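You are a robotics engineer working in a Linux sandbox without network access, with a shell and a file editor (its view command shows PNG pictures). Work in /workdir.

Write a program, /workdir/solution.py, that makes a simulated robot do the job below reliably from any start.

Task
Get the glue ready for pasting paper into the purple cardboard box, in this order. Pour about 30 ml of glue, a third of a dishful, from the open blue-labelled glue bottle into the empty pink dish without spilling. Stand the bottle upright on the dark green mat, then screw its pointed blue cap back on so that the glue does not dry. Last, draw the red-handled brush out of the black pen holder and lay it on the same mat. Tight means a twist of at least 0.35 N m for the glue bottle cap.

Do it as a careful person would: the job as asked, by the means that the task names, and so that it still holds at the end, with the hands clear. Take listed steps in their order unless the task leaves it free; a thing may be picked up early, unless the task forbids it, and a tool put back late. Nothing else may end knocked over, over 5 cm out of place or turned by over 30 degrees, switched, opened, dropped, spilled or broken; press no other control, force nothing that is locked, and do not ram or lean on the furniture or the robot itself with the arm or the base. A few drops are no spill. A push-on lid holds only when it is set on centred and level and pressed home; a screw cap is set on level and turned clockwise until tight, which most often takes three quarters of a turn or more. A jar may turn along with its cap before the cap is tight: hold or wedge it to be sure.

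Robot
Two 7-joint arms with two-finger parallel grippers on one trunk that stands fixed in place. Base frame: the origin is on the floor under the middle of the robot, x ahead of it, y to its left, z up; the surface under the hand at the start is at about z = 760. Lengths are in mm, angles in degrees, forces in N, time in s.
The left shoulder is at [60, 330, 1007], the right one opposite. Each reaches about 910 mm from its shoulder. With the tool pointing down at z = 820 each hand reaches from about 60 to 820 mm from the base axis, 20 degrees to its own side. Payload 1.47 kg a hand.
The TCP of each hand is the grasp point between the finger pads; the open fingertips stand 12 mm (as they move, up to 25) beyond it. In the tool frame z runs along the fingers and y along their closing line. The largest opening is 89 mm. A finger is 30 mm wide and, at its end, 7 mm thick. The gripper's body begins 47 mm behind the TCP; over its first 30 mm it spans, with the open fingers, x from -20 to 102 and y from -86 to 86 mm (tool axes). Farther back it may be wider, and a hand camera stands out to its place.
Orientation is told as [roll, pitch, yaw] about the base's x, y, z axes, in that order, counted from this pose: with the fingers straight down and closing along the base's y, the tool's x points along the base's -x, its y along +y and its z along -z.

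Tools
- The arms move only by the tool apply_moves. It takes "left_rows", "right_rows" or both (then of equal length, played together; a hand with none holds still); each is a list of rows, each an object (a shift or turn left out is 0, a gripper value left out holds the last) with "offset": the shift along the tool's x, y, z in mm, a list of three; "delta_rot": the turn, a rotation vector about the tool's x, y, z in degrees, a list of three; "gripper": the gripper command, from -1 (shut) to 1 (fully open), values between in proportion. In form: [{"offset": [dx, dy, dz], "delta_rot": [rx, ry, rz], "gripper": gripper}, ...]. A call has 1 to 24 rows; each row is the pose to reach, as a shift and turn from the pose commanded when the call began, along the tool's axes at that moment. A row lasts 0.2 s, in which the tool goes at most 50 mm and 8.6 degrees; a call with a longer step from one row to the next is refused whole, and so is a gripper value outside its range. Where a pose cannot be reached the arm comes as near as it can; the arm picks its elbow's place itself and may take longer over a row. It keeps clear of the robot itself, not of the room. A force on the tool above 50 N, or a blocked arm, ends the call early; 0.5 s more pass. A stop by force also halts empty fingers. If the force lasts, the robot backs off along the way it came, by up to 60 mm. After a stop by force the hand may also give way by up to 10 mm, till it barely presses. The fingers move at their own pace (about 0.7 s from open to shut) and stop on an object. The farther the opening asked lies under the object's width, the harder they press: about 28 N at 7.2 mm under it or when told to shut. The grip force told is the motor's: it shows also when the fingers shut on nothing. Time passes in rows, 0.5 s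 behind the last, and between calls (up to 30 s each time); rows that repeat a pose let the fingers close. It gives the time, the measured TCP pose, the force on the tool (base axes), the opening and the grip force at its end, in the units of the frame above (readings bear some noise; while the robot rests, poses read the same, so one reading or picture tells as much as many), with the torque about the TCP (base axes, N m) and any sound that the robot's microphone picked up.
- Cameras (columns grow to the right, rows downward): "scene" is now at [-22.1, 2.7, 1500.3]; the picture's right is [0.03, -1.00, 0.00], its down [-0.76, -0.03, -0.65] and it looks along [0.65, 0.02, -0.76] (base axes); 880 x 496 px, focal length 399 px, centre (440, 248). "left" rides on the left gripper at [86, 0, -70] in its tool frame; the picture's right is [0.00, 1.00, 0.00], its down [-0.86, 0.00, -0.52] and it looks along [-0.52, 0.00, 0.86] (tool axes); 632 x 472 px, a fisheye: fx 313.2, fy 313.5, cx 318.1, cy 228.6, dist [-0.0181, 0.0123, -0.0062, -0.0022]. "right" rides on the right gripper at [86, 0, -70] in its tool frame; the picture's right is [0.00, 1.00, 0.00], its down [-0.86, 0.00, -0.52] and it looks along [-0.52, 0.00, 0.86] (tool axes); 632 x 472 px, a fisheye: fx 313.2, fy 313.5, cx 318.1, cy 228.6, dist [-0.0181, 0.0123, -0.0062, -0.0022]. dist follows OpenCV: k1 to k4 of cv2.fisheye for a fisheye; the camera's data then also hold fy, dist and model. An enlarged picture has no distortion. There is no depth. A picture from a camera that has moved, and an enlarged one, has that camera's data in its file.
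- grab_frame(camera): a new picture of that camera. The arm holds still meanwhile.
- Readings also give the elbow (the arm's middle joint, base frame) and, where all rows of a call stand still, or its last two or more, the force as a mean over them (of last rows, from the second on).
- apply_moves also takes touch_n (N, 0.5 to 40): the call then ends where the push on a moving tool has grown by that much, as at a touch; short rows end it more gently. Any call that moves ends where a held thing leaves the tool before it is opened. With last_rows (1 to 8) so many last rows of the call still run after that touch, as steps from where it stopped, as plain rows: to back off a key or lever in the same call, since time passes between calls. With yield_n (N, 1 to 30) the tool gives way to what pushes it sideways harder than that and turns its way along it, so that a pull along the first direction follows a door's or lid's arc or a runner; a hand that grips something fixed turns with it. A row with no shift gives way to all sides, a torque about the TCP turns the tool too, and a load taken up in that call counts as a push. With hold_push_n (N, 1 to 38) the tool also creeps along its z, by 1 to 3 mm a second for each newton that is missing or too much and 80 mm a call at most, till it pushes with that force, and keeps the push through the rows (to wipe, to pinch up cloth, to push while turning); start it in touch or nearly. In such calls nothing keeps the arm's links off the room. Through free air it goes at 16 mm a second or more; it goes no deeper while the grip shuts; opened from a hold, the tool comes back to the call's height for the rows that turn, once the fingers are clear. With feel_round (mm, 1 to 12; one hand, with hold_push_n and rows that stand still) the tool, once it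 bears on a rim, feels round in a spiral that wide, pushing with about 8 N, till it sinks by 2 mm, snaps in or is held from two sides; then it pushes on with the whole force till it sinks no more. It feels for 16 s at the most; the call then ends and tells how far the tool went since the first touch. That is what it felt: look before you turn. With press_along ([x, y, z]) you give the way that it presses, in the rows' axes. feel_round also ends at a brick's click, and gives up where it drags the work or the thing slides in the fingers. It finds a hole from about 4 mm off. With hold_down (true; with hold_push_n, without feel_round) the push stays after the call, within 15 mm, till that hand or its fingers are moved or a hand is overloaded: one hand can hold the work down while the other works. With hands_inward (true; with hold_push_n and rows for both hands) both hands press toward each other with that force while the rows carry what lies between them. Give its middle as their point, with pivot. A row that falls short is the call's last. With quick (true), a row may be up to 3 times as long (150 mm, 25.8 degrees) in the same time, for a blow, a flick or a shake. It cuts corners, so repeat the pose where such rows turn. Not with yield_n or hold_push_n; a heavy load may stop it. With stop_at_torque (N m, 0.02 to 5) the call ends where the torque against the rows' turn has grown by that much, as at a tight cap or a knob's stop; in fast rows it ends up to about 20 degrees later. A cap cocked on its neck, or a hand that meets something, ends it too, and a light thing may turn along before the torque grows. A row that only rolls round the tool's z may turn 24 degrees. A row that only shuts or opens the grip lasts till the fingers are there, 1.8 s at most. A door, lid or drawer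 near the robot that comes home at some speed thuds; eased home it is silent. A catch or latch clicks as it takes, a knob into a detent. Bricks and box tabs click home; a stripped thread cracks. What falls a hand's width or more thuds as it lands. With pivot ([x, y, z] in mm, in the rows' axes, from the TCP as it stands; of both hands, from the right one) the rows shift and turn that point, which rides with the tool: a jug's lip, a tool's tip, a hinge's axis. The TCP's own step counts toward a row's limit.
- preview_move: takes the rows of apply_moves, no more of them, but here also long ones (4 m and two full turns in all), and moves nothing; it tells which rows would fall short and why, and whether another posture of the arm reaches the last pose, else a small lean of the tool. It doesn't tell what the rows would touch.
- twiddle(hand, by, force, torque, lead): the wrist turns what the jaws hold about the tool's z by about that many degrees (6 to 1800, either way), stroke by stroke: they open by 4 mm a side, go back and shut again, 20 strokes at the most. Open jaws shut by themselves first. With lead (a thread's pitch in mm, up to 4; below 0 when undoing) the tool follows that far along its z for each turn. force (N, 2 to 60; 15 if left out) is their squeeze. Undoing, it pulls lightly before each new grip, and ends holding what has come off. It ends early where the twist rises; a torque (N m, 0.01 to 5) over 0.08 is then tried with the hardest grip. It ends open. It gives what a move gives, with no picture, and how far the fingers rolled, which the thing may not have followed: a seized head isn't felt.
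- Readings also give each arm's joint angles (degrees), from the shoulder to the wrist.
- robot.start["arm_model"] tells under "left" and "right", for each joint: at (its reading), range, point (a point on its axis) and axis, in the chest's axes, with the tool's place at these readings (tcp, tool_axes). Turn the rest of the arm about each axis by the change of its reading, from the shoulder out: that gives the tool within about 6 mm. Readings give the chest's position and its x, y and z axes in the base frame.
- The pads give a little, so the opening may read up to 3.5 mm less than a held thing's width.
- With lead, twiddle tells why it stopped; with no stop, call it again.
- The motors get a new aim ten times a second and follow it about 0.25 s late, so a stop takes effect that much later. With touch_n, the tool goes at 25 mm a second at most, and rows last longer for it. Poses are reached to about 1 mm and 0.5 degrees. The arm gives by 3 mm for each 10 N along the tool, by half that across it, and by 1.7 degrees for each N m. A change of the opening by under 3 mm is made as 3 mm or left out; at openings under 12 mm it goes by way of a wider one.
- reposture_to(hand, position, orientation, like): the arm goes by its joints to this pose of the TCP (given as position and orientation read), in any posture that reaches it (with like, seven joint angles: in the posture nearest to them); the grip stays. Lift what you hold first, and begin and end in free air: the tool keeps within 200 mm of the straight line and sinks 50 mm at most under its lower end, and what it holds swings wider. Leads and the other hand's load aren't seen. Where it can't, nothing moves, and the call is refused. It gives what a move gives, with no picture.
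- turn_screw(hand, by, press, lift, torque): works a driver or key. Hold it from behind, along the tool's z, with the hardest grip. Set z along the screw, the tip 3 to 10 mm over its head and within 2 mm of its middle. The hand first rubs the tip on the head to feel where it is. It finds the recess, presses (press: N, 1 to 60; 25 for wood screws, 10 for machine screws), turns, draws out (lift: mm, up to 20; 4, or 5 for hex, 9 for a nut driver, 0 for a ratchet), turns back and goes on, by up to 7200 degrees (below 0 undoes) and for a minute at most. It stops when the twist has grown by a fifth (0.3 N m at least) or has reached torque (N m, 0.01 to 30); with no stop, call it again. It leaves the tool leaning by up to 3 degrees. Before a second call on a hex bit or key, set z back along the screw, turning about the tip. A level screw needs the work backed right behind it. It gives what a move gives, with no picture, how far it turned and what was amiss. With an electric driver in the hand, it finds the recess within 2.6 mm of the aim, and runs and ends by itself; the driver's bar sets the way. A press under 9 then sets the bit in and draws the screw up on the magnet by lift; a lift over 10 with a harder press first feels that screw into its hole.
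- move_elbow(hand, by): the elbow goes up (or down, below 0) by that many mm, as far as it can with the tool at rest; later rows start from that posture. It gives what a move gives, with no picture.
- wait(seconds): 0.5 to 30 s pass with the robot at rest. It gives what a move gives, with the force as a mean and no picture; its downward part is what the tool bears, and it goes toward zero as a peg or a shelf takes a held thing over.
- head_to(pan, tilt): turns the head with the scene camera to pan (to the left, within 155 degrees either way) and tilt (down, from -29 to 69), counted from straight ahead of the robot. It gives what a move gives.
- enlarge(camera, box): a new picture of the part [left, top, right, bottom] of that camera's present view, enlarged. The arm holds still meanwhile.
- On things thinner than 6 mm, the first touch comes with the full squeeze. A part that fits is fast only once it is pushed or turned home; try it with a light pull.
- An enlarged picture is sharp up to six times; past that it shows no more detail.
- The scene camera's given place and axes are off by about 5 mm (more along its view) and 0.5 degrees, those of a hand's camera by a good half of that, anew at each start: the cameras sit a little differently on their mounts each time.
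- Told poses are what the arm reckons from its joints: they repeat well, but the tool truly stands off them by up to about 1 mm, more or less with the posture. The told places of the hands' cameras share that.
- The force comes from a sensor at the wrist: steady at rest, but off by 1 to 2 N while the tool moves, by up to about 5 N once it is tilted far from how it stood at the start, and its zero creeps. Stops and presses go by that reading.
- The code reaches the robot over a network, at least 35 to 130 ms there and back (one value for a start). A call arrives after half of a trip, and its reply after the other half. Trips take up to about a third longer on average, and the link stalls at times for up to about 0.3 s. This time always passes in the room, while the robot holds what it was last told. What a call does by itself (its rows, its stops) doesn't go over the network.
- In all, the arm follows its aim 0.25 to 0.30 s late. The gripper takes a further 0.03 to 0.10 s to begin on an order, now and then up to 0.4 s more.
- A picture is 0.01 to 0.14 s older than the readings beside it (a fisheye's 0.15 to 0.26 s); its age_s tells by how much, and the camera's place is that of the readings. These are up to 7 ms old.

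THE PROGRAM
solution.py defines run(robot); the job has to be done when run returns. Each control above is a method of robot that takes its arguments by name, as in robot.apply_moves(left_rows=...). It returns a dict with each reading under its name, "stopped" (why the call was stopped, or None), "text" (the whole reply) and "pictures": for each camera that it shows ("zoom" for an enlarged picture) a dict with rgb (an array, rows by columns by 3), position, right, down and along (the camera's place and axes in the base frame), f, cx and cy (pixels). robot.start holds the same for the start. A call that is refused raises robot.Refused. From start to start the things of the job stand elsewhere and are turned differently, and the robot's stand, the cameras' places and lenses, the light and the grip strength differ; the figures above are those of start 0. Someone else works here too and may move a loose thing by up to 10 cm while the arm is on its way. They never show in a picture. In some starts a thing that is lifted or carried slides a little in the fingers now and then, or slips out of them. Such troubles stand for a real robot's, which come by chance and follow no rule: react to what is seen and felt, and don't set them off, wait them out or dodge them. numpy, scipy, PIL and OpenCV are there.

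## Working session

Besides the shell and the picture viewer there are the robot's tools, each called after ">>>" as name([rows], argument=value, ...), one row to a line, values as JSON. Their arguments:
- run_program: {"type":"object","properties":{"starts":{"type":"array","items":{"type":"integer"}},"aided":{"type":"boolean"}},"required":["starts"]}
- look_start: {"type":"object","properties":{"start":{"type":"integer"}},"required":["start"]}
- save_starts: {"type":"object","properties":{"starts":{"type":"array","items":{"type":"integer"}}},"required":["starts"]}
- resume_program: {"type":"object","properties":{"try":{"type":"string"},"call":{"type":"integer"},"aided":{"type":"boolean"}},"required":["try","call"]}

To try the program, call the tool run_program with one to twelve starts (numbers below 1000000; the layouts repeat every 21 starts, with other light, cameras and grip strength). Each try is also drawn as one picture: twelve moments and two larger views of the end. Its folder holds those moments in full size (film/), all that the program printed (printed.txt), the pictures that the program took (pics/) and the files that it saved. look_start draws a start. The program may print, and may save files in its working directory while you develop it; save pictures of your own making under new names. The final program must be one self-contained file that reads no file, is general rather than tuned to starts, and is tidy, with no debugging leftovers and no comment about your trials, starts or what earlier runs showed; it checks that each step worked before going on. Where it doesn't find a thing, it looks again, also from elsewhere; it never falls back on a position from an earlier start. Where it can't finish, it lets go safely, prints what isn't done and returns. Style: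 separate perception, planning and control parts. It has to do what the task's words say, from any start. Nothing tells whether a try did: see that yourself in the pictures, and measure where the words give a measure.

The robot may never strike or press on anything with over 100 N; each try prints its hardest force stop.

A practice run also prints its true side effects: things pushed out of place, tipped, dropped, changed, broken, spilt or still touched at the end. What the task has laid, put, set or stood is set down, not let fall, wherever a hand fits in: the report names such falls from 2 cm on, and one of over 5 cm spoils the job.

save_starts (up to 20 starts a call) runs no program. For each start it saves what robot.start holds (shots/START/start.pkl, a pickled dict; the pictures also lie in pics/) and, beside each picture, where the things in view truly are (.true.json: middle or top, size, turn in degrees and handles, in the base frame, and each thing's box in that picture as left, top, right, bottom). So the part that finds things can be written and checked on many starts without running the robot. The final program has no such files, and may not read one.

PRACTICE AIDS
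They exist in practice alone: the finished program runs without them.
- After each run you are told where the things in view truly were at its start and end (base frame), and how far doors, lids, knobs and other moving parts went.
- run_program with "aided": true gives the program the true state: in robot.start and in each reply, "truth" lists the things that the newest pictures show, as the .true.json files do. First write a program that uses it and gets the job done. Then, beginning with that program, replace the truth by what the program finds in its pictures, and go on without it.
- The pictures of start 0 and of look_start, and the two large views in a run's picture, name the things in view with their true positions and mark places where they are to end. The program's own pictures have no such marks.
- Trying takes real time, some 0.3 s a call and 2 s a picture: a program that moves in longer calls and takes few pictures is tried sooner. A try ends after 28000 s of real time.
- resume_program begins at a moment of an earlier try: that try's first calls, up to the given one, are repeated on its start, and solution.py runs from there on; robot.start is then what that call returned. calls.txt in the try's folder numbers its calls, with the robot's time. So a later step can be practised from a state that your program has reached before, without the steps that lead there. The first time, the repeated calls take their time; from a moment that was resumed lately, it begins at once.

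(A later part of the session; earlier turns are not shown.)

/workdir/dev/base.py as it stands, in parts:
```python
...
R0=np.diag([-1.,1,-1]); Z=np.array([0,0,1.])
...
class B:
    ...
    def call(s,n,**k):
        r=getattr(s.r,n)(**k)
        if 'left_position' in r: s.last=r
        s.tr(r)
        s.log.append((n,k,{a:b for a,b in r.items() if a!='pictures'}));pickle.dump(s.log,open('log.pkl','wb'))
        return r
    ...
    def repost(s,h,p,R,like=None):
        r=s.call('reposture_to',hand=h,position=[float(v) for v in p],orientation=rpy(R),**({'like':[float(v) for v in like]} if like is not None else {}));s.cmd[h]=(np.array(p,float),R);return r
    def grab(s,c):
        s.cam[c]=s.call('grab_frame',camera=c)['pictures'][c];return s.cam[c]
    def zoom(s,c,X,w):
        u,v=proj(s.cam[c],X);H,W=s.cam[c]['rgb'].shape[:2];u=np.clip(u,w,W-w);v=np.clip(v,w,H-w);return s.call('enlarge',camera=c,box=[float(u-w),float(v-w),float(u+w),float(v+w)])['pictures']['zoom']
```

```bash
cd /workdir && ls && ls dev runs && cat dev/base.py
```

```text
dev
pics
runs
shots
solution.py
start0
view
dev:
base.py
e1.py
e2.py
e3.py
e4.py
e5.py
iks.py
kin.py
ls.py
mont.py
null.py
vol.py

runs:
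003_start0
004_start0
005_start0
006_start0
007_start0
008_start0
009_start0
010_start0
011_start0
import numpy as np, cv2, pickle, time
from scipy.spatial.transform import Rotation as Rot
np.set_printoptions(precision=1,suppress=True,linewidth=200)
R0=np.diag([-1.,1,-1]); Z=np.array([0,0,1.])
def ori(o): return Rot.from_euler('xyz',o,degrees=True).as_matrix()@R0
def rpy(R): return [float(v) for v in Rot.from_matrix(R@R0).as_euler('xyz',degrees=True)]
def rot(axis,deg):
    a=np.asarray(axis,float);return Rot.from_rotvec(a/np.linalg.norm(a)*np.radians(deg)).as_matrix()
def side(psi,phi):
    z=np.array([np.cos(np.radians(phi)),0,-np.sin(np.radians(phi))]);x=np.array([np.sin(np.radians(phi)),0,np.cos(np.radians(phi))])
    return rot([0,0,1],psi)@np.c_[x,np.cross(z,x),z]
def proj(p,X):
    d=np.asarray(X,float)-p['position'];x,y,z=d@p['right'],d@p['down'],d@p['along']
    if p.get('model')=='fisheye':
        r=np.hypot(x,y);t=np.arctan2(r,z);k=p['dist'];td=t*(1+k[0]*t**2+k[1]*t**4+k[2]*t**6+k[3]*t**8)
        return np.array([p['cx']+p['f']*td*x/r,p['cy']+p['fy']*td*y/r])
    return np.array([p['cx']+p['f']*x/z,p['cy']+p['f']*y/z])
class B:
    def __init__(s,robot):
        s.r=robot;s.last=robot.start;s.log=[];s.cmd={h:s.pose(h) for h in('left','right')};s.cam={}
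        s.cam.update(robot.start.get('pictures',{}));s.truth={};s.tr(robot.start)
    def tr(s,r):
        for t in r.get('truth') or []: s.truth[t['name']]=t
    def pose(s,h): return np.array(s.last[h+'_position']),ori(s.last[h+'_orientation'])
    def call(s,n,**k):
        r=getattr(s.r,n)(**k)
        if 'left_position' in r: s.last=r
        s.tr(r)
        s.log.append((n,k,{a:b for a,b in r.items() if a!='pictures'}));pickle.dump(s.log,open('log.pkl','wb'))
        return r
    def show(s,h,tag=''):
        r=s.last;print(len(s.log),tag,'t',r['clock'],h,r[h+'_position'],r[h+'_orientation'],'F',r[h+'_ft_force'],'T',r[h+'_wrist_torque'],'open',r[h+'_opening'],r[h+'_finger_force'],'q',r[h+'_joint angles'],'stop',r['stopped'],[ (k,v) for k,v in r.items() if 'sound' in k or 'hear' in k])
    def path(s,h,poses,mm=40,deg=7,grip=None,**k):
        p,R=s.cmd[h];way=[]
        for p1,R1 in poses:
            p1=np.array(p1,float);w=Rot.from_matrix(R1@R.T).as_rotvec()
            n=max(1,int(np.ceil(max(np.linalg.norm(p1-p)/mm,np.degrees(np.linalg.norm(w))/deg))))
            way+=[(p+(p1-p)*i/n,Rot.from_rotvec(w*i/n).as_matrix()@R) for i in range(1,n+1)];p,R=p1,R1
        for i in range(0,len(way),24):
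            p,R=s.cmd[h];rows=[{'offset':(R.T@(a-p)).tolist(),'delta_rot':Rot.from_matrix(R.T@b).as_rotvec(degrees=True).tolist()} for a,b in way[i:i+24]]
            if grip is not None: rows[0]['gripper']=grip
            r=s.call('apply_moves',**{h+'_rows':rows},**k)
            s.cmd[h]=way[i:i+24][-1]
            if r['stopped'] or np.linalg.norm(s.pose(h)[0]-s.cmd[h][0])>6:
                print('STOP',r['stopped'],r['text'].split('head pan')[1].split('\n')[1:]);s.cmd[h]=s.pose(h);return r
        return r
    def grip(s,h,g): return s.call('apply_moves',**{h+'_rows':[{'gripper':g}]})
    def repost(s,h,p,R,like=None):
        r=s.call('reposture_to',hand=h,position=[float(v) for v in p],orientation=rpy(R),**({'like':[float(v) for v in like]} if like is not None else {}));s.cmd[h]=(np.array(p,float),R);return r
    def grab(s,c):
        s.cam[c]=s.call('grab_frame',camera=c)['pictures'][c];return s.cam[c]
    def zoom(s,c,X,w):
        u,v=proj(s.cam[c],X);H,W=s.cam[c]['rgb'].shape[:2];u=np.clip(u,w,W-w);v=np.clip(v,w,H-w);return s.call('enlarge',camera=c,box=[float(u-w),float(v-w),float(u+w),float(v+w)])['pictures']['zoom']
```

```bash
cd /workdir && cat dev/kin.py dev/vol.py dev/mont.py dev/ls.py; cat shots/0/pics/000_scene.true.json | head -c 6000
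```

```text
import numpy as np, pickle
from scipy.spatial.transform import Rotation as Rot
R0=np.diag([-1.,1,-1])
def ori(o): return Rot.from_euler('xyz',o,degrees=True).as_matrix()@R0
def rot(axis,deg):
    a=np.asarray(axis,float);a=a/np.linalg.norm(a);t=np.radians(deg)
    K=np.array([[0,-a[2],a[1]],[a[2],0,-a[0]],[-a[1],a[0],0]])
    return np.eye(3)+np.sin(t)*K+(1-np.cos(t))*K@K
class Arm:
    def __init__(s,start,h):
        m=start['arm_model'][h]; c=np.array(start['chest position'])
        s.q0=np.array(m['at']);s.lim=np.array(m['range']);s.P=np.array(m['point'])+c;s.A=np.array(m['axis']);s.A/=np.linalg.norm(s.A,axis=1)[:,None]
        s.t=np.array(m['tcp'])+c;s.R=np.array(m['tool_axes']).T
    def fk(s,q):
        R=np.eye(3);t=np.zeros(3);P=[];A=[]
        for i in range(7):
            P.append(R@s.P[i]+t);A.append(R@s.A[i])
            Ri=rot(s.A[i],q[i]-s.q0[i]); t=t+R@(s.P[i]-Ri@s.P[i]);R=R@Ri
        return R@s.t+t,R@s.R,np.array(P),np.array(A)
    def ik(s,q,p,R,it=30,w=None):
        q=np.array(q,float)
        for _ in range(it):
            t,Rt,P,A=s.fk(q)
            e=np.r_[(p-t)/300,Rot.from_matrix(R@Rt.T).as_rotvec()]
            if np.linalg.norm(e)<1e-4:break
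            J=np.vstack([np.cross(A,t-P).T/300,A.T])
            dq=J.T@np.linalg.solve(J@J.T+1e-4*np.eye(6),e)
            dq*=min(1,0.4/np.abs(dq).max())
            q=np.clip(q+np.degrees(dq),s.lim[:,0],s.lim[:,1])
        return q,np.linalg.norm(e)
if __name__=='__main__':
    st=pickle.load(open('shots/0/start.pkl','rb'))
    np.set_printoptions(precision=1,suppress=True)
    for h,tg in(('left',[300,480,1120]),('right',[300,-480,1120])):
        a=Arm(st,h);q=a.q0;p0=a.fk(q)[0]
        for k in range(1,25): q,e=a.ik(q,p0+(tg-p0)*k/24,R0)
        print(q,e)
        t,R,P,A=a.fk(np.zeros(7));print(t,R,P,A,sep='\n')
    from scipy.optimize import least_squares
    import json,cv2
    p={k:np.array(v) for k,v in json.load(open('runs/004_start0/pics/006_zoom.json')).items()}
    def ray(u,v): return p['along']+p['right']*(u-p['cx'])/p['f']+p['down']*(v-p['cy'])/p['f']
    def hit(u,v,z=None,x=None):
        d=ray(u,v);o=p['position']
        return o+d*((z-o[2])/d[2] if z is not None else (x-o[0])/d[0])
    for n,(u,v) in dict(box_fl=(307,824),box_fr=(417,830),paper_fr=(433,816),paper_br=(445,730),mat_fl=(229,890),mat_fr=(645,908),mat_br=(658,716)).items():
        print(n,hit(u,v-496,765))
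    x=hit(417,830-496,765)[0]
    print(hit(382,611-496,x=x),hit(238,605-496,x=x)); z=hit(382,611-496,x=x)[2];print(hit(396,521-496,z),hit(282,514-496,z))
    print('holder',hit(765,804-496,760))
import numpy as np
PZ=[1,92,99,108,115,121,127,148];PR=[25.2,25.2,24.8,22,18.3,14.7,10.4,10.4]
z=np.arange(1.25,148,.5);r=np.interp(z,PZ,PR)
def V(t,head=0):
    t=np.radians(t) # height of point: z cos t - x sin t ; lip x=+r
    H=148*np.cos(t)-PR[-1]*np.sin(t)+head
    x0=np.clip((z*np.cos(t)-H)/np.sin(t)/r,-1,1)
    return float(np.sum(r*r*(np.arccos(x0)-x0*np.sqrt(1-x0*x0)))*.5/1000)
if __name__=='__main__':
    print('full',np.sum(np.pi*r*r)*.5/1000)
    for t in range(66,98,2): print(t,round(V(t),1),round(V(t,1),1),round(V(t,2),1),round(V(t,4),1))
import cv2,numpy as np,glob,sys,os
# mont.py cols scale crop(x0,y0,x1,y1|-) files...
cols=int(sys.argv[1]);sc=float(sys.argv[2]);cr=sys.argv[3];im=[]
for x in sys.argv[4:]:
    a=cv2.imread(x)
    if cr!='-':
        x0,y0,x1,y1=map(int,cr.split(','));a=a[y0:y1,x0:x1]
    a=cv2.resize(a,None,fx=sc,fy=sc,interpolation=cv2.INTER_AREA if sc<1 else cv2.INTER_CUBIC)
    cv2.putText(a,(x.split('/')[1][:14]+' ' if len({y.split('/')[1] for y in sys.argv[4:]})>1 and x.startswith('runs') else '')+os.path.basename(x)[:-4],(3,14),0,.45,(0,255,255),1);im.append(a)
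H=max(a.shape[0] for a in im);W=max(a.shape[1] for a in im)
im=[cv2.copyMakeBorder(a,0,H-a.shape[0],0,W-a.shape[1],0) for a in im]
while len(im)%cols: im.append(im[0]*0)
cv2.imwrite('view/a.png',np.vstack([np.hstack(im[i:i+cols]) for i in range(0,len(im),cols)]))
import pickle,sys,glob
d=sys.argv[1];L=pickle.load(open(d+'/log.pkl','rb'))
f=sorted(glob.glob(d+'/pics/*.png'))[3:]
c=[(n,k) for n,k,r in L if n in('enlarge','grab_frame')]
want=sys.argv[2:]
print(' '.join(x for x,(n,k) in zip(f,c) if n==want[0] and k['camera']==want[1]))
{"time_s": 0.0, "things": [{"name": "glue bottle", "centre": [530.0, 39.0, 834.0], "size": [52.0, 52.0, 148.0], "yaw": -81.0, "tilt": 0, "foot_top_z": [760.0, 908.0], "box": [422, 226, 447, 282]}, {"name": "mixing dish", "centre": [304.0, 167.0, 777.0], "size": [80.0, 78.0, 35.0], "yaw": -107.0, "tilt": 0, "foot_top_z": [760.0, 795.0], "box": [341, 338, 383, 381]}, {"name": "craft mat", "centre": [779.0, 186.0, 764.0], "size": [447.0, 306.0, 3.0], "yaw": -90.0, "tilt": 0, "foot_top_z": [762.0, 765.0], "box": [295, 163, 467, 243]}, {"name": "glue brush", "centre": [816.0, -207.0, 851.0], "size": [22.0, 12.0, 198.0], "yaw": 0.0, "tilt": 30, "foot_top_z": [762.0, 939.0]}, {"name": "alcohol bottle cap", "centre": [510.0, -290.0, 863.0], "size": [32.0, 32.0, 16.0], "yaw": -100.0, "tilt": 0, "foot_top_z": [855.0, 871.0], "box": [584, 248, 602, 264]}, {"name": "glue bottle cap", "centre": [380.0, -130.0, 781.0], "size": [28.0, 28.0, 42.0], "yaw": -90.0, "tilt": 0, "foot_top_z": [760.0, 802.0], "box": [507, 323, 522, 340]}, {"name": "bow", "centre": [489.0, -112.0, 765.0], "size": [78.0, 26.0, 11.0], "yaw": -95.0, "tilt": 0, "foot_top_z": [760.0, 771.0], "box": [484, 283, 520, 296]}, {"name": "alcohol bottle", "centre": [510.0, -290.0, 814.0], "size":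 [46.0, 46.0, 108.0], "yaw": -100.0, "tilt": 0, "foot_top_z": [760.0, 868.0], "box": [570, 256, 600, 292]}, {"name": "stirring stick", "centre": [490.0, 260.0, 761.0], "size": [140.0, 16.0, 2.0], "yaw": -93.0, "tilt": 0, "foot_top_z": [760.0, 762.0], "box": [306, 280, 368, 290]}, {"name": "lime paint cap", "centre": [604.0, -177.0, 806.0], "size": [22.0, 22.0, 10.0], "yaw": 140.0, "tilt": 0, "foot_top_z": [801.0, 811.0], "box": [524, 234, 534, 244]}, {"name": "white paint cap", "centre": [632.0, -179.0, 824.0], "size": [24.0, 24.0, 11.0], "yaw": 130.0, "tilt": 0, "foot_top_z": [818.0, 829.0], "box": [524, 220, 535, 230]}, {"name": "pen", "centre": [559.0, -214.0, 763.0], "size": [125.0, 7.0, 6.0], "yaw": 164.0, "tilt": 0, "foot_top_z": [760.0, 766.0], "box": [538, 247, 548, 288]}, {"name": "burnisher", "centre": [555.0, 253.0, 764.0], "size": [145.0, 24.0, 9.0], "yaw": -86.0, "tilt": 0, "foot_top_z": [760.0, 769.0], "box": [314, 257, 376, 267]}, {"name": "paint bottle", "centre": [604.0, -177.0, 784.0], "size": [22.0, 22.0, 48.0], "yaw": 140.0, "tilt": 0, "foot_top_z": [760.0, 808.0], "box": [521, 240, 533, 255]}, {"name": "paint bottle", "centre": [632.0, -179.0, 793.0], "size": [27.0, 27.0, 66.0], "yaw": 130.0, "tilt": 0, "foot_top_z": [760.0, 826.0], "box": [519, 227, 534, 245]}, {"name": "foam strip", "centre": [614.0, 237.0, 761.0], "size": [270.0, 26.0, 2.0], "yaw": 84.0, "tilt": 0, "foot_top_z": [760.0, 762.0], "box": [302, 237, 411, 255]}]}
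```

View /workdir/start0/pics/000_scene.png

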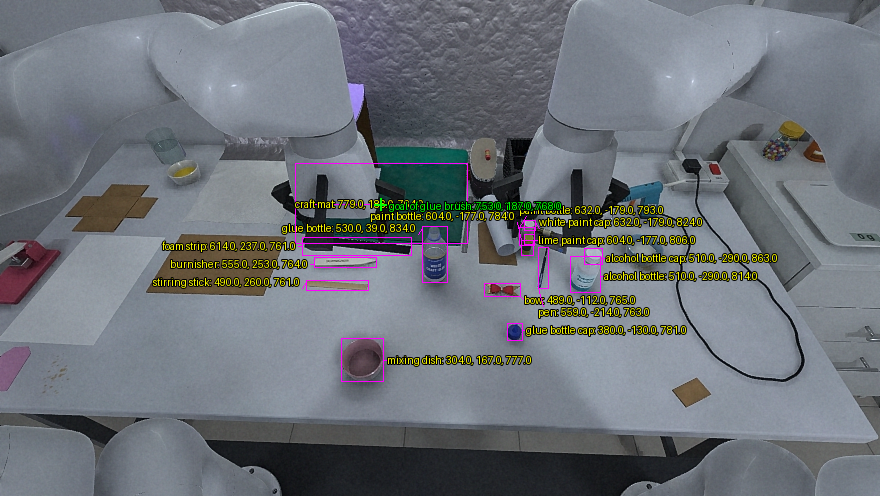

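```bash
cd /workdir && python3 -c "
import json,pickle
for s in range(21):
    T={t['name']:t for c in ('scene','left','right') for t in json.load(open(f'shots/{s}/pics/000_{c}.true.json'))['things']}
    st=pickle.load(open(f'shots/{s}/start.pkl','rb'))
    print(s,*[(n[:6],[int(v) for v in T[n]['centre'][:2]],T[n]['yaw']) if n in T else (n,None) for n in ('glue bottle','mixing dish','glue bottle cap','craft mat','glue brush')],st['left_position'],st['right_position'],st['head pan, tilt'])
"; cat dev/e4.py; cat dev/e5.py; ls runs/005_start0/pics runs/011_start0
```

```text
0 ('glue b', [530, 39], -81.0) ('mixing', [304, 167], -107.0) ('glue b', [380, -130], -90.0) ('craft ', [779, 186], -90.0) ('glue b', [816, -207], 0.0) [361.1, 151.5, 1088.5] [368.3, -133.0, 1096.7] [1.9, 49.4]
1 ('glue b', [421, 162], -20.0) ('mixing', [369, 6], -10.0) ('glue b', [380, -130], -90.0) ('craft ', [779, 186], -90.0) ('glue b', [816, -207], 0.0) [329.0, 212.5, 1125.0] [379.2, -96.9, 1139.3] [16.5, 61.8]
2 ('glue b', [344, -155], 75.0) ('mixing', [240, 110], 158.0) ('glue b', [380, -230], -90.0) ('craft ', [779, 87], -90.0) ('glue b', [816, -306], 0.0) [389.0, 45.2, 1059.1] [420.5, -365.7, 1064.0] [-14.5, 55.5]
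3 ('glue b', [298, -124], 86.0) ('mixing', [338, 7], -15.0) ('glue b', [380, -230], -90.0) ('craft ', [779, 86], -90.0) ('glue b', [816, -307], 0.0) [317.2, 41.9, 1149.0] [420.7, -270.4, 1099.2] [10.5, 54.1]
4 ('glue b', [530, 72], 7.0) ('mixing', [345, 93], 54.0) ('glue b', [380, -130], -90.0) ('craft ', [779, 186], -90.0) ('glue b', [816, -207], 0.0) [368.0, 135.3, 1082.1] [370.7, -123.8, 1113.4] [17.4, 49.2]
5 ('glue b', [459, 71], -128.0) ('mixing', [402, 230], -3.0) ('glue b', [430, -180], -90.0) ('craft ', [829, 136], -90.0) ('glue b', [866, -257], 0.0) [353.6, 166.8, 1105.2] [370.5, -128.7, 1111.3] [19.2, 39.3]
6 ('glue b', [291, -107], -26.0) ('mixing', [358, 81], -120.0) ('glue b', [380, -180], -90.0) ('craft ', [779, 136], -90.0) ('glue b', [816, -257], 0.0) [386.7, 56.2, 1078.0] [409.6, -215.4, 1040.2] [-3.7, 51.5]
7 ('glue b', [560, 40], 33.0) ('mixing', [463, 258], 64.0) ('glue b', [430, -130], -90.0) ('craft ', [829, 186], -90.0) ('glue b', [866, -207], 0.0) [343.2, 188.6, 1109.6] [430.0, -171.7, 1055.7] [-11.6, 53.9]
8 ('glue b', [356, -182], 170.0) ('mixing', [304, 189], -40.0) ('glue b', [430, -180], -90.0) ('craft ', [829, 137], -90.0) ('glue b', [866, -256], 0.0) [317.7, 42.5, 1148.7] [449.1, -365.1, 1049.4] [19.8, 59.2]
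9 ('glue b', [547, -12], -144.0) ('mixing', [450, 193], -47.0) ('glue b', [430, -180], -90.0) ('craft ', [829, 137], -90.0) ('glue b', [866, -256], 0.0) [357.8, 157.9, 1149.3] [365.8, -140.5, 1097.6] [19.1, 50.9]
10 ('glue b', [445, -259], -164.0) ('mixing', [318, 225], 65.0) ('glue b', [380, -180], -90.0) ('craft ', [779, 137], -90.0) ('glue b', [816, -256], 0.0) [318.6, 33.9, 1149.0] [469.3, -352.9, 1068.0] [6.8, 49.3]
11 ('glue b', [530, 45], 129.0) ('mixing', [360, -47], -168.0) ('glue b', [380, -180], -90.0) ('craft ', [779, 136], -90.0) ('glue b', [816, -257], 0.0) [419.5, 195.6, 1105.2] [359.9, -153.5, 1109.9] [-10.4, 54.0]
12 ('glue b', [526, 16], -123.0) ('mixing', [369, 24], 144.0) ('glue b', [430, -230], -90.0) ('craft ', [829, 86], -90.0) ('glue b', [866, -307], 0.0) [379.6, 97.1, 1084.6] [403.3, -227.0, 1046.7] [15.8, 53.7]
13 ('glue b', [587, 4], 155.0) ('mixing', [327, -116], -169.0) ('glue b', [430, -180], -90.0) ('craft ', [829, 136], -90.0) ('glue b', [866, -257], 0.0) [445.6, 124.2, 1042.3] [326.2, -216.8, 1139.4] [-13.4, 55.1]
14 ('glue b', [287, -83], 6.0) ('mixing', [321, 267], 13.0) ('glue b', [380, -180], -90.0) ('craft ', [779, 137], -90.0) ('glue b', [816, -256], 0.0) [378.3, 100.1, 1066.1] [351.5, -172.9, 1119.7] [-5.3, 48.7]
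15 ('glue b', [398, -35], 103.0) ('mixing', [358, 275], 55.0) ('glue b', [380, -180], -90.0) ('craft ', [779, 136], -90.0) ('glue b', [816, -257], 0.0) [358.4, 157.5, 1139.6] [429.6, -172.4, 1050.1] [5.5, 46.4]
16 ('glue b', [410, 9], 8.0) ('mixing', [370, 146], -109.0) ('glue b', [430, -130], -90.0) ('craft ', [829, 186], -90.0) ('glue b', [866, -207], 0.0) [430.6, 169.6, 1077.6] [412.4, -210.8, 1060.5] [16.6, 52.3]
17 ('glue b', [311, -28], 86.0) ('mixing', [422, 147], 43.0) ('glue b', [380, -130], -90.0) ('craft ', [779, 186], -90.0) ('glue b', [816, -207], 0.0) [373.3, 117.3, 1144.5] [408.2, -219.9, 1060.4] [-8.0, 49.0]
18 ('glue b', [311, -204], -67.0) ('mixing', [411, 193], -67.0) ('glue b', [380, -230], -90.0) ('craft ', [779, 87], -90.0) ('glue b', [816, -306], 0.0) [381.3, 89.2, 1060.0] [456.7, -399.4, 1058.5] [-18.7, 51.2]
19 ('glue b', [411, -95], -113.0) ('mixing', [283, 154], -179.0) ('glue b', [380, -180], -90.0) ('craft ', [779, 136], -90.0) ('glue b', [816, -257], 0.0) [382.8, 83.1, 1129.7] [386.2, -254.9, 1106.8] [2.7, 47.8]
20 ('glue b', [433, 61], 174.0) ('mixing', [329, 22], -59.0) ('glue b', [380, -180], -90.0) ('craft ', [779, 136], -90.0) ('glue b', [816, -257], 0.0) [358.3, 158.0, 1135.2] [402.2, -228.6, 1080.4] [-2.6, 48.9]
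def down(az,tilt): return rot(Z,az)@rot([0,1,0],-tilt)@R0
def run(robot):
    b=B(robot)
    bot=np.array([682,62,765.]);cap=np.array([380,-130,760.])
    b.grip('right',1);p,R=b.cmd['right'];fw=R[:,2]*[1,1,0];fw/=np.linalg.norm(fw)
    b.path('right',[(p-90*fw,R),(p-110*fw+150*Z,R)])
    b.repost('right',[300,-480,1120],R0,[52,-63,-38,120,-36,113,-163]);b.show('right')
    RC=down(-55,12)
    b.repost('left',cap+160*Z,RC,[20,20,0,110,0,80,-170]);b.show('left');b.grab('left');b.zoom('left',cap+10*Z,55)
    b.path('left',[(cap+70*Z,RC)],grip=0.1);b.grab('left');b.zoom('left',cap+15*Z,70)
    # feel the table with the fingers at cap width
    b.path('left',[(cap+[-50,0,70],RC),(cap+[-50,0,40],RC)],grip=-0.37);b.show('left')
    b.path('left',[(cap+[-50,0,15],RC)],mm=2,touch_n=2);b.show('left','table')
    zt=b.pose('left')[0][2]
    b.path('left',[(cap+[-50,0,70],RC),(cap+70*Z,RC)],grip=0.1)
    g=np.array([cap[0],cap[1],zt+2])-RC[:,2]*[1,1,0]*18
    b.path('left',[(g+30*Z,RC),(g,RC)],mm=15);b.grip('left',-1);b.show('left');b.grab('left');b.zoom('left',cap+15*Z,80)
    off=RC.T@(cap-g)
    b.path('left',[(g+200*Z,RC)]);b.show('left');b.grab('left');b.zoom('left',cap+215*Z,80)
    RS=down(-25,12);top=bot+148*Z
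    b.path('left',[([420,250,1020],RS)]);b.show('left')
    RH=down(35,55);h=bot+65*Z-5*RH[:,2];fw=rot(Z,35)[:,0]
    b.repost('right',h-90*fw+120*Z,RH,[40,10,0,140,0,30,-170]);b.show('right')
    b.path('right',[(h-90*fw,RH)]);b.show('right');b.grab('right')
    b.path('right',[(h,RH)],mm=15);b.grip('right',-1);b.show('right');b.grab('right')
    b.path('left',[(top+40*Z-RS@off,RS)]);b.show('left');b.grab('left');b.zoom('left',top,80)
    b.path('left',[(top+8*Z-RS@off,RS)],mm=10);b.show('left');b.grab('left');b.zoom('left',top,80);b.grab('scene');b.zoom('scene',top,60)
    print('off',off,zt)
def down(az,tilt): return rot(Z,az)@rot([0,1,0],-tilt)@R0
def run(robot):
    b=B(robot)
    off=np.array([2.5,0,29.8]);RS=down(-25,12)
    top=np.array([682.5,62.5,913.])
    b.path('left',[(top+5*Z-RS@off,RS)],mm=5)
    R1=down(25,12)
    def arc(c,a0,a1,dz=0,step=6):
        n=int(np.ceil(abs(a1-a0)/step));return [(c+Z*dz*i/n-down(a0+(a1-a0)*i/n,12)@off,down(a0+(a1-a0)*i/n,12)) for i in range(1,n+1)]
    b.path('left',arc(top+5*Z,-25,25));b.show('left')
    r=b.path('left',[(top-22*Z-R1@off,R1)],mm=1.2,touch_n=3);b.show('left');b.show('right')
    def c(): p,R=b.pose('left');return p+R@off
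    print('cap foot',c());b.grab('left');b.zoom('left',top,80)
    for k in range(14):
        cc=c();cc[:2]=top[:2]
        r=b.path('left',arc(cc,25,-35,-0.5),stop_at_torque=0.42);b.show('left','turn');print('   foot',c(),b.last['right_ft_force'],b.last['right_wrist_torque'],[(t['centre'],t['yaw'],t['tilt']) for n,t in b.truth.items() if 'glue bottle' in n])
        if r['stopped']: break
        cc=c();cc[:2]=top[:2]
        b.grip('left',-0.17);b.path('left',arc(cc,-35,25));b.grip('left',-1);b.show('left','regrip');b.grab('left')
    b.zoom('left',top,80)
    b.grip('left',0);b.path('left',[(b.cmd['left'][0]+50*Z,b.cmd['left'][1])]);b.grab('left');b.zoom('left',top,80)
    print(b.truth['glue bottle cap'],b.truth['glue bottle'])
runs/005_start0/pics:
000_left.json
000_left.png
000_right.json
000_right.png
000_scene.json
000_scene.png
006_right.json
006_right.png
007_scene.json
007_scene.png
012_right.json
012_right.png
018_right.json
018_right.png
022_scene.json
022_scene.png
023_right.json
023_right.png
027_zoom.json
027_zoom.png
028_right.json
028_right.png
031_zoom.json
031_zoom.png
032_right.json
032_right.png
036_zoom.json
036_zoom.png
037_right.json
037_right.png
041_zoom.json
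041_zoom.png
042_right.json
042_right.png
046_zoom.json
046_zoom.png
047_right.json
047_right.png
051_zoom.json
051_zoom.png
052_right.json
052_right.png
055_zoom.json
055_zoom.png
056_right.json
056_right.png
060_zoom.json
060_zoom.png
061_right.json
061_right.png
065_zoom.json
065_zoom.png
066_right.json
066_right.png
070_zoom.json
070_zoom.png
077_zoom.json
077_zoom.png
080_scene.json
080_scene.png
081_right.json
081_right.png

runs/011_start0:
calls.txt
film
film.png
log.pkl
pics
printed.txt
solution.py
```

```bash
cd /workdir && cat > dev/e6.py <<'E'
def run(robot):
    b=B(robot)
    b.repost('left',[300,480,1120],R0,[52,-63,-38,120,-36,113,-163])
    b.repost('right',[300,-480,1120],R0,[52,-63,-38,120,-36,113,-163])
    b.call('head_to',pan=0,tilt=52)
    b.grab('scene')
    b.zoom('scene',b.truth['glue bottle']['centre'],32)
    b.zoom('scene',b.truth['mixing dish']['centre'],32)
    b.zoom('scene',b.truth['glue bottle cap']['centre'],25)
    m=np.array(b.truth['craft mat']['centre'])
    b.zoom('scene',m+[37,-393,90],40)
    print(sorted(b.truth))
E
cat dev/base.py dev/e6.py > solution.py
```

```text
(no output)
```

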